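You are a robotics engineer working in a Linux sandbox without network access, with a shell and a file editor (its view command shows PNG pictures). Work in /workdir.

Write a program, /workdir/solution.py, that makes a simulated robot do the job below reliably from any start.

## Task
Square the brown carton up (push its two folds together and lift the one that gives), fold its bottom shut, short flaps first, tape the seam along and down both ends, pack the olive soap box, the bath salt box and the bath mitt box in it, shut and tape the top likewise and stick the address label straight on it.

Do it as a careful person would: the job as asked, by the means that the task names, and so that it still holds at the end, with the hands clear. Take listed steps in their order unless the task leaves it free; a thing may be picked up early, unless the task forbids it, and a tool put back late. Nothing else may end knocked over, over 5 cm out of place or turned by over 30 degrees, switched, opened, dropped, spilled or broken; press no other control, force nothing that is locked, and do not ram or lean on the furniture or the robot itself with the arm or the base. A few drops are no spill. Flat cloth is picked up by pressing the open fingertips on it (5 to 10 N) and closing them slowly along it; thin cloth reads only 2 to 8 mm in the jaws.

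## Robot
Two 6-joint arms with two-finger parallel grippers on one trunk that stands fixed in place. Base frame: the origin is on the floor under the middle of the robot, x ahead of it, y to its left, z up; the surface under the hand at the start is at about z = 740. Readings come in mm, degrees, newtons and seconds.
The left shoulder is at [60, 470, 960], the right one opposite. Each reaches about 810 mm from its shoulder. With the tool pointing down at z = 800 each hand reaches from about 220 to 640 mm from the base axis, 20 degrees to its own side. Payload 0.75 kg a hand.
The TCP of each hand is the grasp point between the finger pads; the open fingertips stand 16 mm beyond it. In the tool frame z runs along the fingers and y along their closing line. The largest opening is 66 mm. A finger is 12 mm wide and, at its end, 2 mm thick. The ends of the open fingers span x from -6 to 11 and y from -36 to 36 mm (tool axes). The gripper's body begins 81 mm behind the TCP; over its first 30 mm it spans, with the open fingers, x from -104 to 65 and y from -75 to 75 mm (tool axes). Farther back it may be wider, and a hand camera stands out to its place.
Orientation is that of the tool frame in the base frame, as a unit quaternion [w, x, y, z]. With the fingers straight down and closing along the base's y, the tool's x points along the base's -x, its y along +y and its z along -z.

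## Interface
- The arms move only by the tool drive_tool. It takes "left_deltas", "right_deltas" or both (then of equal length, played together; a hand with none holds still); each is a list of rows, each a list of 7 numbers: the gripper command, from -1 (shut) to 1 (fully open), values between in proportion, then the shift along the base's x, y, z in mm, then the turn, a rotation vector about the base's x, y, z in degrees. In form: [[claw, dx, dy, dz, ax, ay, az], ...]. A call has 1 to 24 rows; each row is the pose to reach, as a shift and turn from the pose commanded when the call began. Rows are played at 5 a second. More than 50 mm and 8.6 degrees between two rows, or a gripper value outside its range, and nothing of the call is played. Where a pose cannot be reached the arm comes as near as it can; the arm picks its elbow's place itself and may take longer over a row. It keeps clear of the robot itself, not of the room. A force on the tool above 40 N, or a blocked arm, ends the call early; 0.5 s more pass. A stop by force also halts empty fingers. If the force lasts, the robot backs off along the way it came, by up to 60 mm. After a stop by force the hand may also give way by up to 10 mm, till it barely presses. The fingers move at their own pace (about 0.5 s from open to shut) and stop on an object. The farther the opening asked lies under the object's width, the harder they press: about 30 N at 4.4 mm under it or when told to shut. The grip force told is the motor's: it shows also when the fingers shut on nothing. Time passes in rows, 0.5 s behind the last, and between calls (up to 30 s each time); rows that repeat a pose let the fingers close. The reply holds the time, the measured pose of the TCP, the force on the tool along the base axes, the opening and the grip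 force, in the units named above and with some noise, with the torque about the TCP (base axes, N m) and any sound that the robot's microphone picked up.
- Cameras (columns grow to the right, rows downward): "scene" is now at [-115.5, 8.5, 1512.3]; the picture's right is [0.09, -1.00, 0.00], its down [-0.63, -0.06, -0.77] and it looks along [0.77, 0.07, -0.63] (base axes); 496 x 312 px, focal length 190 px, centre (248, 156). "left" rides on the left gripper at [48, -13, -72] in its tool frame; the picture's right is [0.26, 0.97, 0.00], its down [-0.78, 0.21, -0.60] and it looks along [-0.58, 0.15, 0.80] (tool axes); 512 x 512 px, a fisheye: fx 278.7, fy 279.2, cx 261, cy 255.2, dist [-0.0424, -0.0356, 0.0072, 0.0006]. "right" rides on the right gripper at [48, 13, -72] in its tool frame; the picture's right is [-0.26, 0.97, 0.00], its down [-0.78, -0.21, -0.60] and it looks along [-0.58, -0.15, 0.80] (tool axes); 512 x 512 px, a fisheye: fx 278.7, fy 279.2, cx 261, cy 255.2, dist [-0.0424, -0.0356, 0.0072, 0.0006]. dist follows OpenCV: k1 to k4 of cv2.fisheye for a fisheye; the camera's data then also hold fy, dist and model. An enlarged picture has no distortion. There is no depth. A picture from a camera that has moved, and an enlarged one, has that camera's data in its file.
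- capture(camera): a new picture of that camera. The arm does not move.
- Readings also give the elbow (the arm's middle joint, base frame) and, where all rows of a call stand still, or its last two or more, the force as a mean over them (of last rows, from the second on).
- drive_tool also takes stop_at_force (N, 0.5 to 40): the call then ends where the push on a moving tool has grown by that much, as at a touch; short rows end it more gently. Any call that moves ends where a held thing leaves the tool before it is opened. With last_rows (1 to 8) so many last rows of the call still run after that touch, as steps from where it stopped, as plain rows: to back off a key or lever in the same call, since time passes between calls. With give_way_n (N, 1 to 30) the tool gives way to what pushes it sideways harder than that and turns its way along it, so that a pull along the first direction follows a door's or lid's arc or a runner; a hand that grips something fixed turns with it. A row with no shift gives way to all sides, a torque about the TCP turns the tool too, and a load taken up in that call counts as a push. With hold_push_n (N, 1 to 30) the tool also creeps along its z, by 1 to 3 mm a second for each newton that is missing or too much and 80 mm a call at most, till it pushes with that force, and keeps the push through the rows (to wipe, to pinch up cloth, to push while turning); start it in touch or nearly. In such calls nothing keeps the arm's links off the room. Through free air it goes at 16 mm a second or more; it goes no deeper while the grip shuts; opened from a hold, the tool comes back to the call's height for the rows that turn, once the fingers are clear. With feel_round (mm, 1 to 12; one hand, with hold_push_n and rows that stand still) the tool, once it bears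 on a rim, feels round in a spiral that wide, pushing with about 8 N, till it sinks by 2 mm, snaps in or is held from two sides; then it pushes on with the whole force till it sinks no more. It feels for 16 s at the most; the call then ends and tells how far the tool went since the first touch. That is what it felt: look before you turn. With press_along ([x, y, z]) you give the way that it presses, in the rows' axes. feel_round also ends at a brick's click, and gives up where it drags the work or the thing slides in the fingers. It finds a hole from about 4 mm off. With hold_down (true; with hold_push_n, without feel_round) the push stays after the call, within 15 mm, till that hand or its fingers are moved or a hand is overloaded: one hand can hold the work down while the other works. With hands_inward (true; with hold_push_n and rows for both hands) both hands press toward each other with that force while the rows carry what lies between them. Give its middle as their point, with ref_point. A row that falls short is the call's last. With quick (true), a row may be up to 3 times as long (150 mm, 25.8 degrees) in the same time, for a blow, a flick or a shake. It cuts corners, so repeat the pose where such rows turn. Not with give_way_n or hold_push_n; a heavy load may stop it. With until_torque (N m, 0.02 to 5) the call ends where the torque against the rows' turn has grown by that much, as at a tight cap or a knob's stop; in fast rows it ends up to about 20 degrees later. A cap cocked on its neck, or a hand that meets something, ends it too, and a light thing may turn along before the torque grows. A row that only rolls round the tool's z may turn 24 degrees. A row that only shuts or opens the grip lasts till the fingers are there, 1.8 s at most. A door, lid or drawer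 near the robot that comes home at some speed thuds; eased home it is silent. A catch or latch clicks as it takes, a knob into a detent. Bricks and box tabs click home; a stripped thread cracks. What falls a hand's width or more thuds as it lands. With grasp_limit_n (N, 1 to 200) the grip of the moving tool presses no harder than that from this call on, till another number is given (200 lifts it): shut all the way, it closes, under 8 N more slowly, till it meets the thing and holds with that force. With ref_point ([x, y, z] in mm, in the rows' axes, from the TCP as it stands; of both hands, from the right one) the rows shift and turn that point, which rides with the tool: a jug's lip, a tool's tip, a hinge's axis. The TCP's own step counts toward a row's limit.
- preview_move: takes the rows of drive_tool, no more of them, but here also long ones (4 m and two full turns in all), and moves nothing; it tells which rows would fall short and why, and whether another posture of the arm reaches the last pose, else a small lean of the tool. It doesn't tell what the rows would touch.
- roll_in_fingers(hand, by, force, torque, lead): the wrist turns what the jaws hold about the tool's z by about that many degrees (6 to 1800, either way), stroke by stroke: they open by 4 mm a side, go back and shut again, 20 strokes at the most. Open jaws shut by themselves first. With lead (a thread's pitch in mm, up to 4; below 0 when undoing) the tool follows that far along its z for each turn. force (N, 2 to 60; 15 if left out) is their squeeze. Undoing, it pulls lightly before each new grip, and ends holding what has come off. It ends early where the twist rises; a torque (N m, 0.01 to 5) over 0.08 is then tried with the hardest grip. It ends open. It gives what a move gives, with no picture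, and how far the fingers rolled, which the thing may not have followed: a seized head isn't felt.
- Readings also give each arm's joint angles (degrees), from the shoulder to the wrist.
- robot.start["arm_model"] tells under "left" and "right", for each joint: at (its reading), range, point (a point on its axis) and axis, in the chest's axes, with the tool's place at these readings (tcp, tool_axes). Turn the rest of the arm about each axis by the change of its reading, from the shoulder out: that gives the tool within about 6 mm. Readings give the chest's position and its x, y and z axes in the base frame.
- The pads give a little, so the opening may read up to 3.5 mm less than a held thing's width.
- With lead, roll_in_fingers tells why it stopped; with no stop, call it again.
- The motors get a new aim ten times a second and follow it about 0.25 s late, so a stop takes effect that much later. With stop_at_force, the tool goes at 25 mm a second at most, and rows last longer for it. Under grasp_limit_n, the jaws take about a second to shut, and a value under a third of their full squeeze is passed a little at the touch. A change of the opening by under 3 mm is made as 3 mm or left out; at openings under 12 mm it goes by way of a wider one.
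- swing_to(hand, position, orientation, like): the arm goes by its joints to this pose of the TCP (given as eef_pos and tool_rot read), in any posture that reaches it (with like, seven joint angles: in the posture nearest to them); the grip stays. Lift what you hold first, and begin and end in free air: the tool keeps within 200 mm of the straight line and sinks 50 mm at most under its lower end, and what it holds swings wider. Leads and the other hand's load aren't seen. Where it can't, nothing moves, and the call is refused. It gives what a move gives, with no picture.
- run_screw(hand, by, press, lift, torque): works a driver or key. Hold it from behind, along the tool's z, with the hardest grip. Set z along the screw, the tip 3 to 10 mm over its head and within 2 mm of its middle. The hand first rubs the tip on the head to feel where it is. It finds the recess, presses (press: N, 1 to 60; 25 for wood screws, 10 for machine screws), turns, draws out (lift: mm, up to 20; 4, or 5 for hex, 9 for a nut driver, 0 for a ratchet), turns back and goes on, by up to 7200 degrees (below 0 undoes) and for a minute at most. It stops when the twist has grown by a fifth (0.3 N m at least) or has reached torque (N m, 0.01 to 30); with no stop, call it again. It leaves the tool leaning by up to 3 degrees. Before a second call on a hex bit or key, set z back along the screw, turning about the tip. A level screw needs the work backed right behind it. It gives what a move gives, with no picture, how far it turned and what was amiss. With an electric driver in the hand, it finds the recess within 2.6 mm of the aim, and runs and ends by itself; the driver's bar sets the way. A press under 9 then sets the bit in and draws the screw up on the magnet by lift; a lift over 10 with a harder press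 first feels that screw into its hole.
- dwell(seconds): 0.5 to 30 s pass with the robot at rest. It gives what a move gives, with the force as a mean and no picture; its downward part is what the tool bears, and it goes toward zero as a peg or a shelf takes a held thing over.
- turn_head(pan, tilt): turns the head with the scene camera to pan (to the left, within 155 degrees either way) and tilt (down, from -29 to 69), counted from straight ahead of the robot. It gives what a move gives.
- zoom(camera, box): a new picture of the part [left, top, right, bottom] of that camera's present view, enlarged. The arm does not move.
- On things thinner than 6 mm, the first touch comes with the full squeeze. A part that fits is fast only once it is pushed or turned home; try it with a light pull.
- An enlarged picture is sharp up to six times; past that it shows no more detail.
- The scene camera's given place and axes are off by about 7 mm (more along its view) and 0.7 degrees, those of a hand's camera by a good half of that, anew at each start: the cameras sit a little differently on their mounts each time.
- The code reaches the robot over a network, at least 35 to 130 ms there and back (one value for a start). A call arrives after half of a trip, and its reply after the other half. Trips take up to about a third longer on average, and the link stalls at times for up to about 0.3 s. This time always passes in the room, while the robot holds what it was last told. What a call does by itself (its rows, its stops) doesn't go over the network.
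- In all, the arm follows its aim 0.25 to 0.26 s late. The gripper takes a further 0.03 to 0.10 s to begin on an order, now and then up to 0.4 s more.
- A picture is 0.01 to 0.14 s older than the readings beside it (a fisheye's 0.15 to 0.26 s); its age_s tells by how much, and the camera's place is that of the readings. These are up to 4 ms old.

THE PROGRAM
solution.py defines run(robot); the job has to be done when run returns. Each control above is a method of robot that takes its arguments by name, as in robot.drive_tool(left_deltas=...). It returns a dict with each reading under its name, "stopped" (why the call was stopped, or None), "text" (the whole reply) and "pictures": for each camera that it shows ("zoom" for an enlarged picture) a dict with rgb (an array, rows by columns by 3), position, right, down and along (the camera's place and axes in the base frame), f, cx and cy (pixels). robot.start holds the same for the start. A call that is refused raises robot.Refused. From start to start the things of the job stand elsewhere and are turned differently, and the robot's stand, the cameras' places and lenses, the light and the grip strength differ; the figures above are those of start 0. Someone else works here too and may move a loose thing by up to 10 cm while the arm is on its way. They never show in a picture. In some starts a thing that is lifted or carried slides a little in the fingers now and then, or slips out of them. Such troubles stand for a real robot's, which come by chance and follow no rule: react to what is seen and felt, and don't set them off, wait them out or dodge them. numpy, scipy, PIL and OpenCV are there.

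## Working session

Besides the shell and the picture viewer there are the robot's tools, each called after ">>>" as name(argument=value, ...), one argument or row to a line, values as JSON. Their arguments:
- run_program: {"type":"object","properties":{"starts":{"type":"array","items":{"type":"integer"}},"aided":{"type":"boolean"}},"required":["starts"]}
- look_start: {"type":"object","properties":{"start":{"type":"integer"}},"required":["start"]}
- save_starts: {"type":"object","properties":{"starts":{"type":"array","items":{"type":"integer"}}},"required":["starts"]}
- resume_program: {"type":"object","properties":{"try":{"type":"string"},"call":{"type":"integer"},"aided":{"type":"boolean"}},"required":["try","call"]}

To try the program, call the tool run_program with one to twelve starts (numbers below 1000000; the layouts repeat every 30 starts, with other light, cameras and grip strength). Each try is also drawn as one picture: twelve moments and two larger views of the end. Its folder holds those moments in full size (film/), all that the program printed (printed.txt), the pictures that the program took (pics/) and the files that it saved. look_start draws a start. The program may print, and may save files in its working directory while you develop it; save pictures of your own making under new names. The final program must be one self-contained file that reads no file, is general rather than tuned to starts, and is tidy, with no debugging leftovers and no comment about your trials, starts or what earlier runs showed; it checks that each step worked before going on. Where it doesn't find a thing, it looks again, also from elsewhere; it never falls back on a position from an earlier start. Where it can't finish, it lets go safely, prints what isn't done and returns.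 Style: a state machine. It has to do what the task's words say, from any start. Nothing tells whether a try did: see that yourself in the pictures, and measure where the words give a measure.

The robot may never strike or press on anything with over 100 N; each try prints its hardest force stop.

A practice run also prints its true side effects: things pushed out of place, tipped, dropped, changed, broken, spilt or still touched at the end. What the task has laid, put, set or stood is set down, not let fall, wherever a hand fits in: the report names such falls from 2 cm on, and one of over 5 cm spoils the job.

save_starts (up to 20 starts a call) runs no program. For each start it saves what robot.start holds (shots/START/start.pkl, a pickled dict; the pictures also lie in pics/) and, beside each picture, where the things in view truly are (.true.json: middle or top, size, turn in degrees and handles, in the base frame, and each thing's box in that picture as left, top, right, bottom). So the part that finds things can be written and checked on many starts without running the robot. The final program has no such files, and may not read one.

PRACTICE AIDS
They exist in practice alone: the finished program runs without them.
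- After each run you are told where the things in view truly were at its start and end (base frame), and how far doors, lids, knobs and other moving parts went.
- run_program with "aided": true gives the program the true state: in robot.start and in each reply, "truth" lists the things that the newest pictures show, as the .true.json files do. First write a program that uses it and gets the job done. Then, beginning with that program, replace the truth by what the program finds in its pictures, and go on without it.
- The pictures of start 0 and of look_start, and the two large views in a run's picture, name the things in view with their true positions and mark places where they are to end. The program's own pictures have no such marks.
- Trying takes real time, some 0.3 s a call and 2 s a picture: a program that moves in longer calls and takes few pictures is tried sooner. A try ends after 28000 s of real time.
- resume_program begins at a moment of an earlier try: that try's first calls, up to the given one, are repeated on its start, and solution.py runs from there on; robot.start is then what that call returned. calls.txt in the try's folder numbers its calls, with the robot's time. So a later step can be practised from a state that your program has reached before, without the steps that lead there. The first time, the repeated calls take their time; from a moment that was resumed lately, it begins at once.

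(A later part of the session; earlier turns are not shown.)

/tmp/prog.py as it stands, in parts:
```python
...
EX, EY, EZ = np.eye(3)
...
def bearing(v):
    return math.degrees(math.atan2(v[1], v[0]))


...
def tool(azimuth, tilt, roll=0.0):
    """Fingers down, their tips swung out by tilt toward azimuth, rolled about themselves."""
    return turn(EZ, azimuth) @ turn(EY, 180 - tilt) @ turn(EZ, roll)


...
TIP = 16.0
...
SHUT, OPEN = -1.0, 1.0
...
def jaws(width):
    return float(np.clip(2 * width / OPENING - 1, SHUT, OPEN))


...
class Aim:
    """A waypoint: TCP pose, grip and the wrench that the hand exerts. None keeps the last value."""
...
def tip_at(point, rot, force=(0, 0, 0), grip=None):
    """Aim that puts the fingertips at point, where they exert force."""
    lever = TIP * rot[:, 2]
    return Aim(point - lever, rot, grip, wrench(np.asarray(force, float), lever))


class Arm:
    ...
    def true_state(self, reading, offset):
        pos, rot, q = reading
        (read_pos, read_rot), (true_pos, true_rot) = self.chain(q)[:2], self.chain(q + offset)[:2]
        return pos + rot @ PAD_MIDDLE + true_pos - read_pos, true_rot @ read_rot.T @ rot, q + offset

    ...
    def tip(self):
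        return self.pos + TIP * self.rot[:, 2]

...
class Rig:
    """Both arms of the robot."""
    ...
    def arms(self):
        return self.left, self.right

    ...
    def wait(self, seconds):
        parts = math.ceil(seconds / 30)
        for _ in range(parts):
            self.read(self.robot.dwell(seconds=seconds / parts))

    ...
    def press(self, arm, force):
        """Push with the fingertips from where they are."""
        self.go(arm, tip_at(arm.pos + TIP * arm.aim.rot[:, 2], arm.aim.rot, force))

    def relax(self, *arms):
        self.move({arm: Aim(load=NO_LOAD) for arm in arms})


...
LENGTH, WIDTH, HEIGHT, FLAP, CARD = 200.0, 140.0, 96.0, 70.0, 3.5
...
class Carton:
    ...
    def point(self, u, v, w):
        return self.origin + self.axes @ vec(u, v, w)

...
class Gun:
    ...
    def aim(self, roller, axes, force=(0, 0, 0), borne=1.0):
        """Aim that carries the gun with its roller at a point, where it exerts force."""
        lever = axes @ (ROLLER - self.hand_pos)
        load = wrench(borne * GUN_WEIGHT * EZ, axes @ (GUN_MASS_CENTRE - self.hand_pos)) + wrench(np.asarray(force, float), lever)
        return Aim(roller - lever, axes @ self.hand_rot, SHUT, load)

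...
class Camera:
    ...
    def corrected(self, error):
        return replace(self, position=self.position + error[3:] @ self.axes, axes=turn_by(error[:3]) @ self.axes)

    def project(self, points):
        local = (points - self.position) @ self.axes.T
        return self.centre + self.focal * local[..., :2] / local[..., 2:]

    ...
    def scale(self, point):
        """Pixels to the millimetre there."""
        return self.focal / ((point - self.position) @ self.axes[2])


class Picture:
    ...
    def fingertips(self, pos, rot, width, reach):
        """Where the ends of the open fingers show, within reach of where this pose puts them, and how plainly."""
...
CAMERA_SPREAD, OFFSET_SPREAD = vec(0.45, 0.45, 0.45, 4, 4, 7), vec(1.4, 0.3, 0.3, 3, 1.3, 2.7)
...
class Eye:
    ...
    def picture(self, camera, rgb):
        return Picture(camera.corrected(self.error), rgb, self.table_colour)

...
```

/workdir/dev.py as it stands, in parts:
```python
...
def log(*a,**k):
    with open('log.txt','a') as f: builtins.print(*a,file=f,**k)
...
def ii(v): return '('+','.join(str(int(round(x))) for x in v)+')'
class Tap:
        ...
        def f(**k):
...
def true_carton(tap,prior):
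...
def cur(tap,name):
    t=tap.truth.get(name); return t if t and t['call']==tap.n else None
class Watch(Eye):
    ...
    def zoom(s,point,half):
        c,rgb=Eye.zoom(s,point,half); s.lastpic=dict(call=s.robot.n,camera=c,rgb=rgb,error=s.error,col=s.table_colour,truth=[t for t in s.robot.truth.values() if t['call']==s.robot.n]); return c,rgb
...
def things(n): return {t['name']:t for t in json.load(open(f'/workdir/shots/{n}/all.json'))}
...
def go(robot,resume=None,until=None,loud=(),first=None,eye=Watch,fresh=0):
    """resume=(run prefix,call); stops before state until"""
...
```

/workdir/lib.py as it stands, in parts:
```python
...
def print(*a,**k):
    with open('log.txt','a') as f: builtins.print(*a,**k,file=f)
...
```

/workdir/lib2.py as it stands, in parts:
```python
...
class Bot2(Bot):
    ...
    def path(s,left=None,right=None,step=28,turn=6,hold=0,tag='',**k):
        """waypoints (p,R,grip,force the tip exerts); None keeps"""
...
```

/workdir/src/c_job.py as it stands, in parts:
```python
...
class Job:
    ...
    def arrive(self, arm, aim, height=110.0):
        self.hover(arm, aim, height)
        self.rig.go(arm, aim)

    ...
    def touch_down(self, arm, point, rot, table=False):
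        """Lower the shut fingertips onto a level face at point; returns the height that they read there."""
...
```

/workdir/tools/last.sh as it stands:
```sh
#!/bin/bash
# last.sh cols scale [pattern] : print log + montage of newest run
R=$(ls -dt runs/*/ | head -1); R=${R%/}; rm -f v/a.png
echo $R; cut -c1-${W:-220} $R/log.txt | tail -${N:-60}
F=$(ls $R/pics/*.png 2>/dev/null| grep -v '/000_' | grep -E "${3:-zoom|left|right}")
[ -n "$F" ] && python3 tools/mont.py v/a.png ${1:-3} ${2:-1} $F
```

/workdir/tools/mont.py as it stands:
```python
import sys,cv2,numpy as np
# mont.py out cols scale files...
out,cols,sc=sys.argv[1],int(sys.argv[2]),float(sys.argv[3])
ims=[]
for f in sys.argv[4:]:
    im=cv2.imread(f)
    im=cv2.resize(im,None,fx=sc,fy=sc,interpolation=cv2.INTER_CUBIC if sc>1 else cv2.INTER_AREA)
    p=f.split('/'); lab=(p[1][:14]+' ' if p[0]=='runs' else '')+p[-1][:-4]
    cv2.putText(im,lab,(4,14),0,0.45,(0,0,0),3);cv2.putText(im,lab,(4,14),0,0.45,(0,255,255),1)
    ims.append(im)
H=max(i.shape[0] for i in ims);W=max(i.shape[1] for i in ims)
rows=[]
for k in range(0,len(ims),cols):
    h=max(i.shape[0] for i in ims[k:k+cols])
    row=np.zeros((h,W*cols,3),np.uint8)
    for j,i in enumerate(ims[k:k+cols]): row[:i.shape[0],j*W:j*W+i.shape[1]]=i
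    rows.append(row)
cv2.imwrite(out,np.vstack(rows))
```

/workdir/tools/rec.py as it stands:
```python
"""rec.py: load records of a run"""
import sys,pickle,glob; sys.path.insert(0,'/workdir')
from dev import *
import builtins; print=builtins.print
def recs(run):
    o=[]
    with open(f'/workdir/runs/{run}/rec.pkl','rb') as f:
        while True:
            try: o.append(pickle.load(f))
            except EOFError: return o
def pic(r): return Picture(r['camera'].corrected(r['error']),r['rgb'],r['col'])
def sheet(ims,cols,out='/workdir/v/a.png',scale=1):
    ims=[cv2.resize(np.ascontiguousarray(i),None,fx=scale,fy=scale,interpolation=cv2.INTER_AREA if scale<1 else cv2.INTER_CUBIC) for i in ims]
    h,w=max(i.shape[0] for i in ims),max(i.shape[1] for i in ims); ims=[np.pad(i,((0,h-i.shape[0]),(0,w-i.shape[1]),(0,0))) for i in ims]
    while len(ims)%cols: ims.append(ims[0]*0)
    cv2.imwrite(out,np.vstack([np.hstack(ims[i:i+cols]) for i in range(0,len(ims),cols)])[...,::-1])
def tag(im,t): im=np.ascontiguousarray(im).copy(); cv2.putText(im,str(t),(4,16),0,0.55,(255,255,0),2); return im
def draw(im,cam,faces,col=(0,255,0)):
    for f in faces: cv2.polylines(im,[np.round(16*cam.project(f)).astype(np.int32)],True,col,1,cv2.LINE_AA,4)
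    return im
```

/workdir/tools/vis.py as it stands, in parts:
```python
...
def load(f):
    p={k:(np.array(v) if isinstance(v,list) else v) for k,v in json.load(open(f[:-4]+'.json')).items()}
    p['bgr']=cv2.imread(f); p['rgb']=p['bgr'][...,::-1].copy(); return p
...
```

View /workdir/v/a.png

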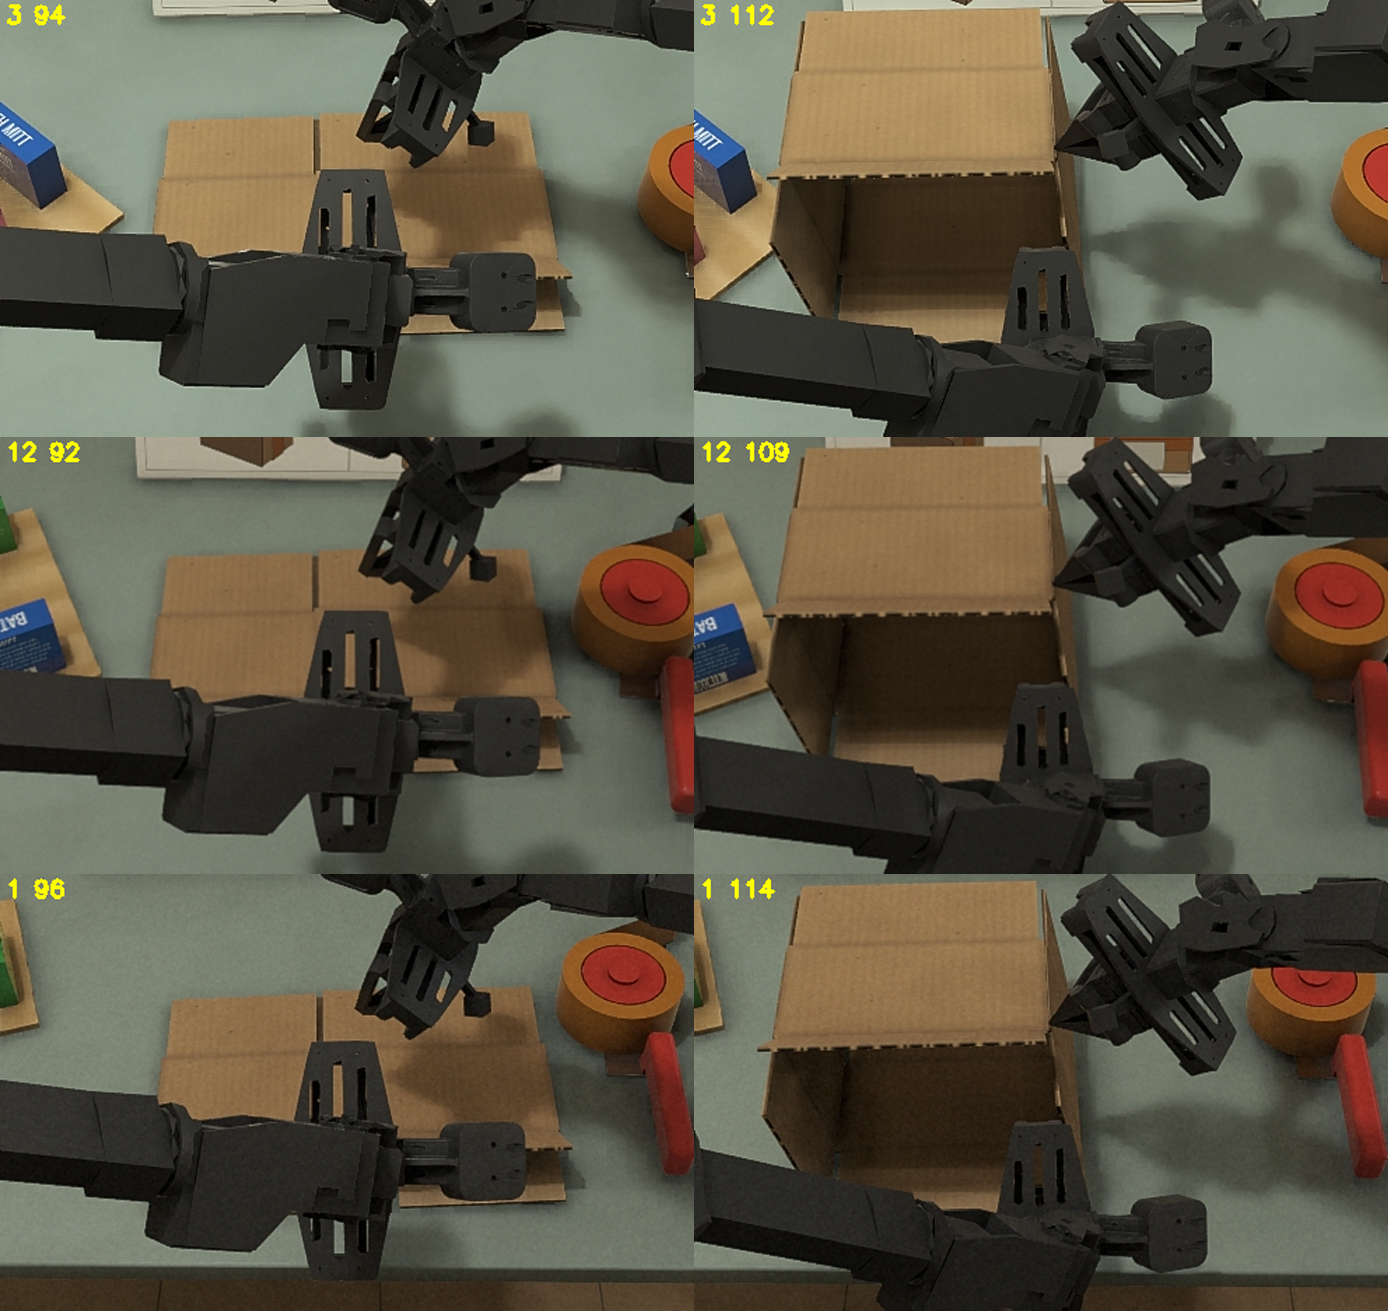

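```bash
cd /workdir && cat > solution.py <<'E'
import sys; sys.path.insert(0,'/workdir')
from dev import *
def run(robot):
    j=go(robot,resume=('072_start12',92),until='open_carton')
    rig,left=j.rig,j.left; c=j.carton; u,v,_=c.axes.T
    first=True
    for tilt,roll,grip in ((46,90,SHUT),(38,90,SHUT),(46,90,jaws(14)),(42,0,SHUT),(42,180,SHUT)):
      for force in (8,13,18,25):
        rot=tool(bearing(v)-12*(roll!=90),tilt,roll)
        spot=c.point(62,-HEIGHT/2-FLAP+6,1.4)+(0 if grip==SHUT else 7*rot[:,1]*np.sign(rot[2,1]))
        before=tip_at(spot-24*v+22*EZ,rot,grip=grip)
        try:
            if force==8: rig.go(left,Aim(left.aim.pos+30*EZ)) if not first else None; j.arrive(left,before,30)
            first=False
            z=j.touch_down(left,spot,rot)
            rig.press(left,-force*EZ); rig.wait(2); z2=left.tip.copy(); F=rig.robot.last['left_force']
            rig.relax(left); rig.go(left,tip_at(spot+16*EZ,rot),pause=2)
            j.eye.zoom(c.middle,300); t=true_carton(rig.robot,c); f=cur(rig.robot,'brown carton front bottom flap')
            log(tilt,roll,round(grip,1),force,'touch z',round(z,1),'pressed',z2-spot,F,'flap',f and f['centre'],'w',left.width)
            rig.go(left,tip_at(spot+3*EZ,rot,grip=jaws(12)),pause=2); rig.go(left,tip_at(spot+3*EZ-26*v,rot),before,step=8)
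        except Trouble as e: log(tilt,roll,force,e); break
E
sed -i 's/r=getattr(Tap.live,name)(\*\*k); s.n+=1; s.note(r); s.last=r if .left_eef_pos. in r else None/r=getattr(Tap.live,name)(**k); s.n+=1; s.note(r); s.last={k:v for k,v in r.items() if k.endswith("force")}/' dev.py; grep -n "s.last=" dev.py | cut -c1-200
```

```text
26:            r=getattr(Tap.live,name)(**k); s.n+=1; s.note(r); s.last={k:v for k,v in r.items() if k.endswith("force")}
```

>>> resume_program(
  try="072_start12",
  call=92,
  aided=true,
)

```text
start 12: the program crashed; ended at 356 s after 168 calls; force stops 0; side effects: none; picture: runs/073_start12/film.png
truly, at the start (base frame, mm): brown carton middle [385.0, 28.0, 742.0], turned -84.0 degrees; olive soap box middle [571.0, 327.0, 776.0], turned 115.0 degrees; brown carton inside top [343.0, 24.0, 813.0], turned -84.0 degrees; bath salt box middle [484.0, 330.0, 781.0], turned 115.0 degrees; bath mitt box middle [428.0, 266.0, 779.0], turned 115.0 degrees; address label middle [405.0, -483.0, 815.0], turned -67.0 degrees; brown carton back bottom flap middle [317.0, -120.0, 751.0], turned to 0.0 degrees (shut 90.0, open 0.0); brown carton back wall middle [400.0, -111.0, 751.0], turned to 178.0 degrees (shut 90.0, open 0.0); brown carton front bottom flap middle [302.0, 19.0, 742.0], turned to 0.0 degrees (shut 90.0, open 0.0); brown carton left bottom flap middle [302.0, 49.0, 748.0], turned to 0.0 degrees (shut 90.0, open 0.0); brown carton left wall middle [382.0, 58.0, 748.0], turned to 2.0 degrees (shut 90.0, open 0.0); brown carton back top flap middle [484.0, -102.0, 751.0], turned to 0.0 degrees (shut 90.0, open 0.0); brown carton front top flap middle [468.0, 38.0, 742.0], turned to 0.0 degrees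 (shut 90.0, open 0.0); brown carton left top flap middle [461.0, 67.0, 748.0], turned to 0.0 degrees (shut 90.0, open 0.0); red tape gun middle [446.0, -283.0, 769.0], turned -7.0 degrees; gift board middle [492.0, 312.0, 744.0], turned 115.0 degrees
truly, at the end (base frame, mm): brown carton middle [438.0, 47.0, 742.0], turned -91.0 degrees; olive soap box middle [571.0, 327.0, 776.0], turned 115.0 degrees; brown carton inside top [396.0, 48.0, 814.0], turned -91.0 degrees; bath salt box middle [484.0, 330.0, 781.0], turned 115.0 degrees; bath mitt box middle [428.0, 266.0, 779.0], turned 115.0 degrees; address label middle [405.0, -483.0, 815.0], turned -67.0 degrees; brown carton back bottom flap middle [361.0, -91.0, 775.0], turned to -42.5 degrees (shut 90.0, open 0.0); brown carton front bottom flap middle [354.0, 49.0, 742.0], turned to -0.0 degrees (shut 90.0, open 0.0); brown carton left bottom flap middle [359.0, 79.0, 749.0], turned to -0.7 degrees (shut 90.0, open 0.0); brown carton right bottom flap middle [355.0, -121.0, 744.0], turned to -0.0 degrees (shut 90.0, open 0.0); brown carton back wall middle [435.0, -93.0, 751.0], turned to 178.0 degrees (shut 90.0, open 0.0); brown carton back top flap middle [519.0, -94.0, 751.0], turned to 0.0 degrees (shut 90.0, open 0.0); brown carton left wall middle [439.0, 77.0, 748.0], turned to 2.0 degrees (shut 90.0, open 0.0); brown carton front top flap middle [522.0, 45.0, 742.0], turned to 0.5 degrees (shut 90.0, open 0.0); brown carton left top flap middle [518.0, 76.0, 748.0], turned to -0.1 degrees (shut 90.0, open 0.0); red tape gun middle [446.0, -283.0, 769.0], turned -7.0 degrees
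truly, parts that move: brown carton back bottom flap turns from 90 (shut) to 0 (open) degrees: 0 at the start, -86.8 to 0.6 on the way, -42.5 at the end; brown carton back wall turns from 90 (shut) to 0 (open) degrees: 178 at the start, 178 to 178 on the way, 178 at the end; brown carton front bottom flap turns from 90 (shut) to 0 (open) degrees: 0 at the start, -0.1 to 1.2 on the way, -0 at the end; brown carton left bottom flap turns from 90 (shut) to 0 (open) degrees: 0 at the start, -0.8 to 0 on the way, -0.7 at the end; brown carton left wall turns from 90 (shut) to 0 (open) degrees: 2 at the start, 2 to 2 on the way, 2 at the end; brown carton back top flap turns from 90 (shut) to 0 (open) degrees: 0 at the start, 0 to 0 on the way, 0 at the end; brown carton front top flap turns from 90 (shut) to 0 (open) degrees: 0 at the start, 0 to 0.5 on the way, 0.5 at the end; brown carton left top flap turns from 90 (shut) to 0 (open) degrees: 0 at the start, -0.1 to 0 on the way, -0.1 at the end
Traceback (most recent call last):
  File "solution.py", line 13, in run
    if force==8: rig.go(left,Aim(left.aim.pos+30*EZ)) if not first else None; j.arrive(left,before,30)
                                                                              ~~~~~~~~^^^^^^^^^^^^^^^^
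  File "/tmp/prog.py", line 1162, in arrive
    self.hover(arm, aim, height)
    ~~~~~~~~~~^^^^^^^^^^^^^^^^^^
  File "/tmp/prog.py", line 1159, in hover
    self.rig.swing(arm, max(options, key=lambda above: min(arm.least_bend([above, aim]), EASY_BEND)))
    ~~~~~~~~~~~~~~^^^^^^^^^^^^^^^^^^^^^^^^^^^^^^^^^^^^^^^^^^^^^^^^^^^^^^^^^^^^^^^^^^^^^^^^^^^^^^^^^^^
  File "/tmp/prog.py", line 383, in swing
    reply = self.read(self.robot.swing_to(hand=arm.side, position=pos.tolist(), orientation=[w, x, y, z],
                      ~~~~~~~~~~~~~~~~~~~^^^^^^^^^^^^^^^^^^^^^^^^^^^^^^^^^^^^^^^^^^^^^^^^^^^^^^^^^^^^^^^^
  File "/workdir/dev.py", line 26, in f
    r=getattr(Tap.live,name)(**k); s.n+=1; s.note(r); s.last={k:v for k,v in r.items() if k.endswith("force")}
Refused: it found no way there; nothing moved
```

```bash
cd /workdir && R=$(ls -dt runs/*/ | head -1); echo $R; cut -c1-200 $R/log.txt
```

```text
runs/073_start12/
== open_carton @92
46 90 -1.0 8 touch z 746.3 pressed [ 3.2 -0.4  1.1] [1.5, -1.7, 12.3] flap [367.0, 42.0, 742.0] w 0.0
46 90 -1.0 13 touch z 746.6 pressed [ 1.3 -2.4  1.1] [3.5, -3.8, 17.2] flap [365.0, 42.0, 742.0] w 0.0
46 90 -1.0 18 touch z 746.6 pressed [ 1.5 -0.8  0.8] [4.4, -6.0, 23.4] flap [362.0, 44.0, 755.0] w 0.0
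46 90 -1.0 25 touch z 745.5 pressed [ 1.1 -1.2  0.6] [6.1, -7.1, 31.8] flap [362.0, 43.0, 742.0] w 0.0
38 90 -1.0 8 touch z 746.2 pressed [2.5 0.1 1. ] [0.9, 0.5, 12.5] flap [360.0, 43.0, 742.0] w 0.0
38 90 -1.0 13 touch z 746.2 pressed [ 1.1 -0.6  0.9] [3.9, -5.7, 16.3] flap [354.0, 43.0, 742.0] w 0.0
38 90 -1.0 18 touch z 746.4 pressed [ 1.5 -1.8  1. ] [4.5, -4.6, 21.9] flap [354.0, 43.0, 742.0] w 0.0
38 90 -1.0 25 touch z 746.3 pressed [ 1.7 -1.4  0.9] [5.0, -4.2, 30.4] flap [354.0, 44.0, 742.0] w 0.0
46 90 -0.6 8 touch z 752.0 pressed [ 1.9 -2.1  1.5] [0.3, 0.6, 10.8] flap [361.0, 45.0, 742.0] w 13.9
46 90 -0.6 13 touch z 752.5 pressed [-0.4 -0.8  0.6] [2.7, -3.1, 18.1] flap [361.0, 48.0, 753.0] w 13.9
46 90 -0.6 18 touch z 751.3 pressed [-0.5 -0.4  0.3] [4.3, -7.1, 23.2] flap [362.0, 48.0, 754.0] w 13.9
46 90 -0.6 25 touch z 751.4 pressed [-1.5 -0.8 -0.2] [7.6, -11.3, 29.1] flap [362.0, 47.0, 743.0] w 13.9
42 0 -1.0 8 touch z 749.7 pressed [ 2.6 -1.5  4.4] [-0.1, 0.7, 11.7] flap [362.0, 45.0, 742.0] w 0.0
42 0 -1.0 13 touch z 749.8 pressed [ 3.2 -1.6  4.3] [2.1, -2.3, 17.7] flap [358.0, 46.0, 742.0] w 0.0
42 0 -1.0 18 touch z 749.8 pressed [ 1.9 -0.8  4.5] [3.6, -6.4, 21.8] flap [358.0, 46.0, 742.0] w 0.0
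42 0 -1.0 25 touch z 749.9 pressed [ 1.2 -1.4  4.2] [3.8, -5.1, 28.7] flap [358.0, 48.0, 742.0] w 0.0
```

```bash
cd /workdir
python3 - <<'E'
import sys; sys.path.insert(0,'/workdir/tools')
from rec import *
import dev
class L: pass
Tap.live=L
for s,c in ((9,123),(3,121),(1,123)):
    j=pickle.load(open(f'/workdir/runs/072_start{s}/state{c}.pkl','rb')); e=j.eye
    out=[]
    for arm,reading,width,camera,rgb in e.sightings:
        pos,rot,_=arm.true_state(reading,arm.offset); P=e.picture(camera,rgb); px,pl=P.fingertips(pos,rot,width,8)
        ends=pos+np.array([(0,side*(width/2+1.3),TIP) for side in (-1,1)])@rot.T
        out.append(((P.camera.project(ends)-px)/P.camera.scale(pos)).mean(0))
    print(s,np.round(np.array(out).T,1))
    for a,rd,z in e.touches: print(a.side,rd[0],rd[2],a.true_state(rd,a.offset)[0])
E
```

```text
9 [[-0.   0.2  0.   0.4  0.1  0.1  0.5 -0.3 -0.1  0.3  0.   0.3 -0.1 -0.4 -0.3  0.   0.1 -0.2  0.2 -0.1]
 [ 0.2  0.2 -0.   0.4 -0.2 -0.1 -0.1 -0.2  0.2  0.2  0.1  0.2 -0.  -0.1 -0.2 -0.1 -0.1 -0.3  0.4  0.2]]
left [319.4 -40.5 762.2] [ 75.3  53.6  71.9 -49.6  52.8  12. ] [320.  -34.4 755.9]
right [ 423.6 -229.8  756.1] [ 31.3  34.1 103.2   7.6  38.8  27.5] [ 418.5 -234.2  751.8]
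3 [[-0.  -0.2  0.2  0.3  0.1  0.7  0.2 -0.5  0.3 -0.   0.1 -0.   0.1 -0.6  0.   0.  -0.4  0.2  0.3  0. ]
 [ 0.   0.1 -0.   0.4  0.   0.  -0.2 -0.1  0.  -0.1 -0.1  0.3  0.2  0.4  0.1  0.1 -0.6 -0.2  0.3  0.3]]
left [314.9 -20.  752.5] [ 75.1  52.   77.2 -50.4  51.5  16.7] [313.6 -18.3 753. ]
right [ 432.7 -213.5  755.3] [32.3 36.2 99.1  8.1 40.5 24.7] [ 428.7 -217.5  756.5]
1 [[-0.   0.3  0.   0.4  0.2 -0.2  0.   0.2 -0.3  0.1  0.3 -0.  -0.2 -0.2 -0.3 -0.5  0.3 -0.9 -0.3  0.9]
 [-0.1 -0.3 -0.1  0.4 -0.2  0.5 -0.1 -0.4  0.4  0.2  0.1  0.2 -0.1  0.1 -0.3  0.6  0.1 -0.2  0.  -1. ]]
left [322.1   3.1 756.1] [ 74.   48.5  84.7 -55.3  48.4  22.1] [328.4  15.7 753. ]
right [ 443.3 -183.8  756.9] [33.7 40.9 89.1  9.9 48.6 28. ] [ 443.1 -178.4  755.8]
```

```bash
cd /workdir && cat > /tmp/t20.py <<'E'
import sys; sys.path.insert(0,'/workdir/tools')
from rec import *
class L: pass
Tap.live=L
np.set_printoptions(precision=2)
for s,c in ((9,123),(3,121),(1,123)):
    j=pickle.load(open(f'/workdir/runs/072_start{s}/state{c}.pkl','rb')); e=j.eye; arms=j.rig.arms
    def pose(x,arm,rd): return arm.true_state(rd,x[6:].reshape(2,6)[arms.index(arm)])[:2]
    x0=np.concatenate([e.error,*(a.offset for a in arms)])
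    seen=[e.picture(cam,rgb).fingertips(*pose(x0,a,rd),w,8) for a,rd,w,cam,rgb in e.sightings]
    def res(x,wt):
        m=[]
        for (a,rd,w,cam,_),(px,pl) in zip(e.sightings,seen):
            pos,rot=pose(x,a,rd); ends=pos+np.array([(0,sd*(w/2+1.3),TIP) for sd in (-1,1)])@rot.T
            m.append((cam.corrected(x[:6]).project(ends)-px)/cam.scale(pos)*(pl>0.3)[:,None])
        h=[p[2]+TIP*r[2,2]-z for a,rd,z in e.touches for p,r in [pose(x,a,rd)]]
        m=np.ravel(m)/0.8; m=np.sign(m)*np.sqrt(np.log1p(m*m))
        return np.concatenate([m,np.array(h)*wt,x/np.r_[CAMERA_SPREAD,OFFSET_SPREAD,OFFSET_SPREAD]])
    for wt in (0.001,1.2):
        f=least_squares(res,x0,args=(wt,)); n=4*len(seen)
        C=np.linalg.inv(f.jac.T@f.jac); Jh=f.jac[n:n+2]/wt
        print(s,wt,'vision',round(np.sum(f.fun[:n]**2),1),'touch',f.fun[n:n+2]/wt,'+-',np.sqrt(np.diag(Jh@C@Jh.T)),'prior',round(np.sum(f.fun[n+2:]**2),1),f.x[:6],f.x[7:9],f.x[13:15])
E
python3 /tmp/t20.py
cat > solution.py <<'E'
import sys; sys.path.insert(0,'/workdir')
from dev import *
import dev
def run(robot):
    g=Rig.go
    def go2(s,arm,*r,**k):
        g(s,arm,*r,**k); log('     tip',arm.side[0],arm.tip,'aim',arm.aim.pos+TIP*arm.aim.rot[:,2],s.robot.last[arm.side+'_force'])
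        if arm.side=='left' and arm.tip[2]<756: s.robot.capture(camera='left'); t=cur(s.robot,'brown carton back bottom flap'); log('      ',t and (t['centre'],t['now']))
    Rig.go=go2
    j=go(robot,resume=('072_start9',77),until='open_carton')
E
```

```text
9 0.001 vision 14.8 touch [ 3.59 -4.32] +- [1.59 1.09] prior 14.9 [-0.96 -0.12 -0.56  3.11  0.42 11.5 ] [ 0.22 -0.02] [0.43 0.3 ]
9 1.2 vision 25.6 touch [ 0.8  -1.42] +- [0.74 0.69] prior 14.2 [-0.97 -0.2  -0.49  0.82 -0.   11.21] [ 0.49 -0.05] [0.03 0.33]
3 0.001 vision 16.4 touch [-0.84 -0.03] +- [1.56 1.24] prior 8.5 [ -0.43  -0.37  -0.23   1.28   1.31 -15.38] [-0.07 -0.09] [-0.16  0.06]
3 1.2 vision 16.1 touch [-0.17  0.03] +- [0.73 0.69] prior 8.9 [ -0.45  -0.36  -0.24   1.48   1.44 -15.49] [-0.13 -0.1 ] [-0.16  0.05]
1 0.001 vision 13.4 touch [-0.55 -1.68] +- [1.47 1.26] prior 12.9 [ 0.47  0.39  0.65  2.62  4.44 -5.89] [-0.07  0.12] [0.15 0.18]
1 1.2 vision 14.9 touch [-0.04 -0.44] +- [0.72 0.7 ] prior 12.3 [ 0.4   0.37  0.64  2.15  4.67 -6.26] [-0.1   0.07] [0.01 0.17]
```

>>> resume_program(
  try="072_start9",
  call=77,
  aided=true,
)

```text
start 9: the program ran to its end; ended at 136 s after 30 calls; force stops 0; side effects: none; picture: runs/074_start9/film.png
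truly, at the start (base frame, mm): olive soap box middle [493.0, 191.0, 776.0], turned -11.0 degrees; brown carton inside top [414.0, -46.0, 813.0], turned -72.0 degrees; bath salt box middle [547.0, 260.0, 781.0], turned -11.0 degrees; bath mitt box middle [527.0, 344.0, 779.0], turned -11.0 degrees; address label middle [462.0, -558.0, 815.0], turned -67.0 degrees; brown carton back bottom flap middle [417.0, -192.0, 751.0], turned to 0.0 degrees (shut 90.0, open 0.0); brown carton front bottom flap middle [374.0, -59.0, 742.0], turned to 0.0 degrees (shut 90.0, open 0.0); brown carton left bottom flap middle [369.0, -29.0, 748.0], turned to 0.0 degrees (shut 90.0, open 0.0); brown carton back wall middle [497.0, -166.0, 751.0], turned to 178.0 degrees (shut 90.0, open 0.0); brown carton left wall middle [445.0, -4.0, 748.0], turned to 2.0 degrees (shut 90.0, open 0.0); red tape gun middle [433.0, -336.0, 769.0], turned -14.0 degrees; brown carton back top flap middle [577.0, -141.0, 751.0], turned to 0.0 degrees (shut 90.0, open 0.0); brown carton left top flap middle [521.0, 20.0, 748.0], turned to 0.0 degrees (shut 90.0, open 0.0); brown carton front top flap middle [534.0, -8.0, 742.0], turned to 0.0 degrees (shut 90.0, open 0.0)
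truly, at the end (base frame, mm): brown carton middle [465.0, 19.0, 742.0], turned -92.0 degrees; olive soap box middle [493.0, 191.0, 776.0], turned -11.0 degrees; brown carton inside top [423.0, 21.0, 813.0], turned -92.0 degrees; bath salt box middle [547.0, 260.0, 781.0], turned -11.0 degrees; bath mitt box middle [527.0, 344.0, 779.0], turned -11.0 degrees; address label middle [462.0, -558.0, 815.0], turned -67.0 degrees; brown carton back wall middle [460.0, -120.0, 751.0], turned to 178.0 degrees (shut 90.0, open 0.0); brown carton back bottom flap middle [385.0, -118.0, 774.0], turned to -40.9 degrees (shut 90.0, open 0.0); brown carton front bottom flap middle [381.0, 22.0, 742.0], turned to 0.0 degrees (shut 90.0, open 0.0); brown carton back top flap middle [544.0, -123.0, 751.0], turned to 0.0 degrees (shut 90.0, open 0.0); brown carton left bottom flap middle [386.0, 52.0, 748.0], turned to 0.0 degrees (shut 90.0, open 0.0); brown carton left wall middle [466.0, 50.0, 748.0], turned to 2.0 degrees (shut 90.0, open 0.0); brown carton right bottom flap middle [379.0, -148.0, 744.0], turned to -0.1 degrees (shut 90.0, open 0.0); brown carton front top flap middle [549.0, 16.0, 742.0], turned to 0.0 degrees (shut 90.0, open 0.0); brown carton left top flap middle [546.0, 47.0, 748.0], turned to 0.0 degrees (shut 90.0, open 0.0); red tape gun middle [433.0, -336.0, 769.0], turned -14.0 degrees
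truly, parts that move: brown carton back bottom flap turns from 90 (shut) to 0 (open) degrees: 0 at the start, -81.8 to 0.5 on the way, -40.9 at the end; brown carton front bottom flap turns from 90 (shut) to 0 (open) degrees: 0 at the start, 0 to 0 on the way, 0 at the end; brown carton left bottom flap turns from 90 (shut) to 0 (open) degrees: 0 at the start, 0 to 0 on the way, 0 at the end; brown carton back wall turns from 90 (shut) to 0 (open) degrees: 178 at the start, 178 to 178 on the way, 178 at the end; brown carton left wall turns from 90 (shut) to 0 (open) degrees: 2 at the start, 2 to 2 on the way, 2 at the end; brown carton back top flap turns from 90 (shut) to 0 (open) degrees: 0 at the start, 0 to 0 on the way, 0 at the end; brown carton left top flap turns from 90 (shut) to 0 (open) degrees: 0 at the start, 0 to 0 on the way, 0 at the end; brown carton front top flap turns from 90 (shut) to 0 (open) degrees: 0 at the start, 0 to 0 on the way, 0 at the end
```

```bash
cd /workdir && tools/last.sh 4 0.8 'left'
```

```text
runs/074_start9
== raise_flap @77
     tip r [464.9 -56.6 764.6] aim [467.1 -58.4 763.5] [-0.5, 0.0, 2.2]
     tip r [464.7 -56.7 762.1] aim [467.1 -58.4 760. ] [-2.9, -2.3, 3.3]
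     tip r [465.2 -56.9 753.8] aim [467.1 -58.4 752. ] [-5.0, -2.9, 3.0]
     tip r [465.6 -56.6 751.8] aim [467.1 -58.4 749.5] [-6.1, -5.1, 4.8]
     tip r [466.3 -56.  751.7] aim [467.1 -58.4 747. ] [-5.4, -5.0, 7.5]
     tip r [465.5 -56.6 751.3] aim [466.2 -56.1 751.6] [5.1, 5.2, 21.2]
     tip l [329.8 -35.9 758.9] aim [330.9 -33.6 758. ] [-1.8, 4.3, 2.3]
     tip l [329.4 -34.7 750.4] aim [330.9 -33.6 749.4] [-2.8, 8.6, 3.3]
       ([376.0, -117.0, 751.0], 0.0)
     tip l [329.7 -35.7 743.2] aim [330.9 -33.6 741.4] [-2.1, 9.6, 4.2]
       ([376.0, -117.0, 751.0], 0.0)
     tip l [329.7 -35.6 740.3] aim [330.9 -33.6 738.9] [-2.4, 7.6, 3.8]
       ([376.0, -117.0, 751.0], 0.0)
     tip l [329.6 -35.6 737.9] aim [330.9 -33.6 736.4] [-3.4, 8.9, 5.0]
       ([376.0, -117.0, 751.0], 0.0)
     tip l [329.9 -35.6 736.8] aim [330.9 -33.6 733.9] [-2.5, 9.5, 5.7]
       ([376.0, -117.0, 751.0], 0.0)
     tip l [333.2 -34.7 742.4] aim [332.9 -33.7 743.4] [2.6, -11.3, -7.5]
       ([376.0, -117.0, 751.0], 0.0)
     tip l [346.  -38.1 741. ] aim [350.9 -34.3 739. ] [-8.8, 8.1, 4.1]
       ([376.0, -117.0, 750.0], 0.5)
     tip l [406.7 -36.8 798.4] aim [415.1 -36.6 806. ] [-12.2, 14.6, 3.1]
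     tip l [362.3 -35.3 773.5] aim [362.3 -34.7 771.5] [0.9, -0.7, 2.9]
     tip l [336.3 -33.1 778.4] aim [337.2 -33.9 777.4] [3.6, -11.2, -5.7]
  look[107] mid(463,-49,746) u-93 uz=0 vz=0 th=2 B(0,0,0,0) T(0,0,0,0)  ERR(0,2,-1) yaw-1 th0 {(2, -1): 41}
== open_carton @107
```

```bash
cd /workdir
python3 - <<'E'
import sys; sys.path.insert(0,'/workdir/tools')
from rec import *
R=recs('072_start3')
ims=[tag(r['rgb'],r['call']) for r in R if r['call'] in (227,235,255,457,496,272)]
sheet(ims,2,scale=1.5)
E
ls runs/072_start3/ runs/072_start3/film | grep -v state | tr '\n' ' '
```

```text
runs/072_start3/: calls.txt film film.png log.txt pics printed.txt rec.pkl solution.py  runs/072_start3/film: 00_0s.png 01_35s.png 02_64s.png 03_104s.png 04_132s.png 05_189s.png 06_264s.png 07_365s.png 08_459s.png 09_637s.png 10_747s.png 11_878s.png 
```

View /workdir/v/a.png

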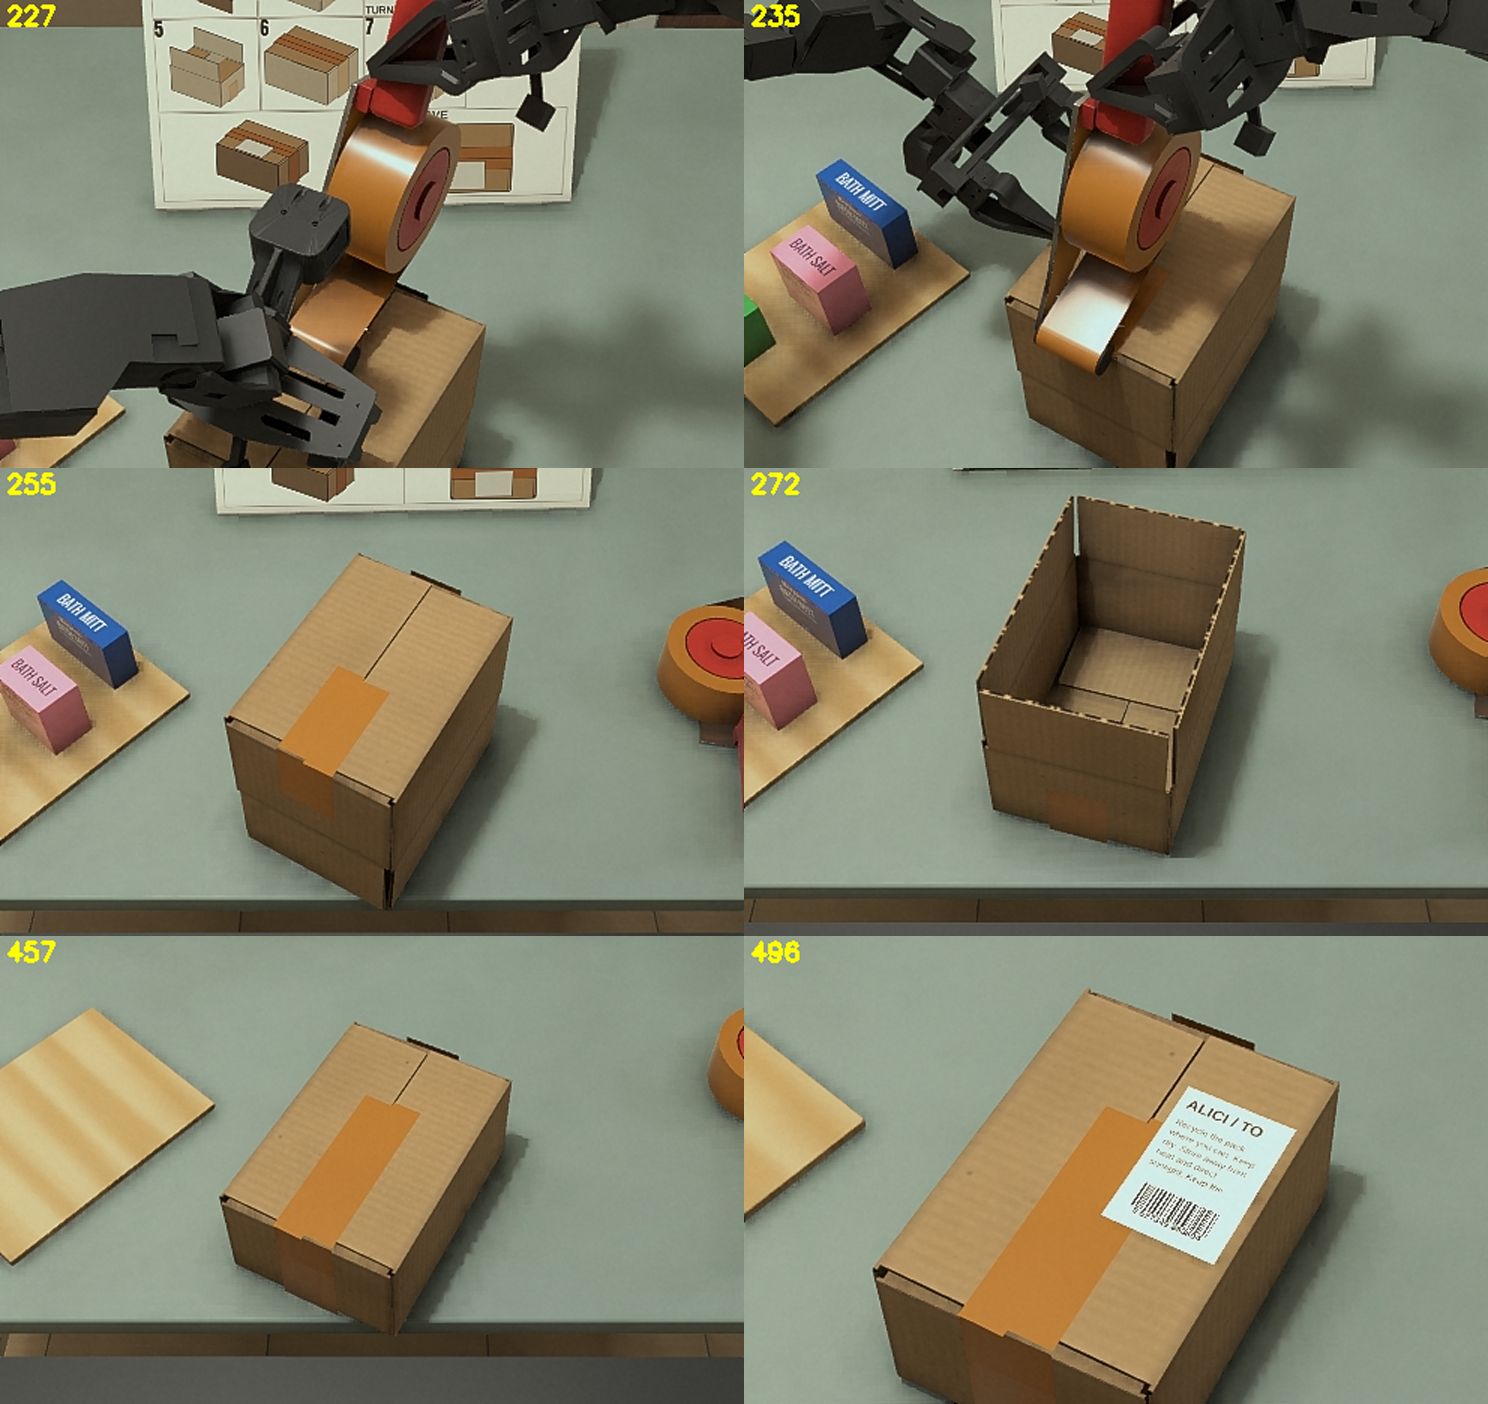

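```bash
cd /workdir
python3 - <<'E'
import sys; sys.path.insert(0,'/workdir/tools')
from rec import *
ims=[]
for s in (1,12,3,4,9,16):
    r=[r for r in recs(f'072_start{s}') if r['kind']=='red tape gun'][0]; P=pic(r); g=r['found']; t=things(s)['red tape gun']
    im=cv2.resize(r['rgb'],None,fx=2,fy=2,interpolation=cv2.INTER_CUBIC); cam=replace(P.camera,focal=P.camera.focal*2,centre=P.camera.centre*2+0.5)
    for sh in (HANDLE_SHAPE,HUB_SHAPE,ROLL_SHAPE,ROLLER_SHAPE):
        px=cv2.convexHull(np.round(16*cam.project(g.origin+sh@g.axes.T)).astype(np.int32)); cv2.polylines(im,[px],True,(0,255,0),1,cv2.LINE_AA,4)
    c=cam.project(g.origin).astype(int); ims.append(tag(im[:, max(c[0]-150,0):c[0]+150],f"{s} {ii((g.origin-t['centre'])[:2])}")); print(s,t['size'],t['centre'],t['yaw'],round(bearing(g.axes[:,0]),1))
sheet(ims,6,scale=0.9)
E
```

```text
1 [307.0, 125.0, 58.0] [531.0, -242.0, 769.0] -1.0 -1.0
12 [307.0, 125.0, 58.0] [446.0, -283.0, 769.0] -7.0 -7.0
3 [307.0, 125.0, 58.0] [432.0, -338.0, 769.0] -8.0 -8.8
4 [307.0, 125.0, 58.0] [483.0, -173.0, 769.0] 3.0 4.0
9 [307.0, 125.0, 58.0] [433.0, -336.0, 769.0] -14.0 -13.5
16 [307.0, 125.0, 58.0] [441.0, -326.0, 769.0] -11.0 -11.0
```

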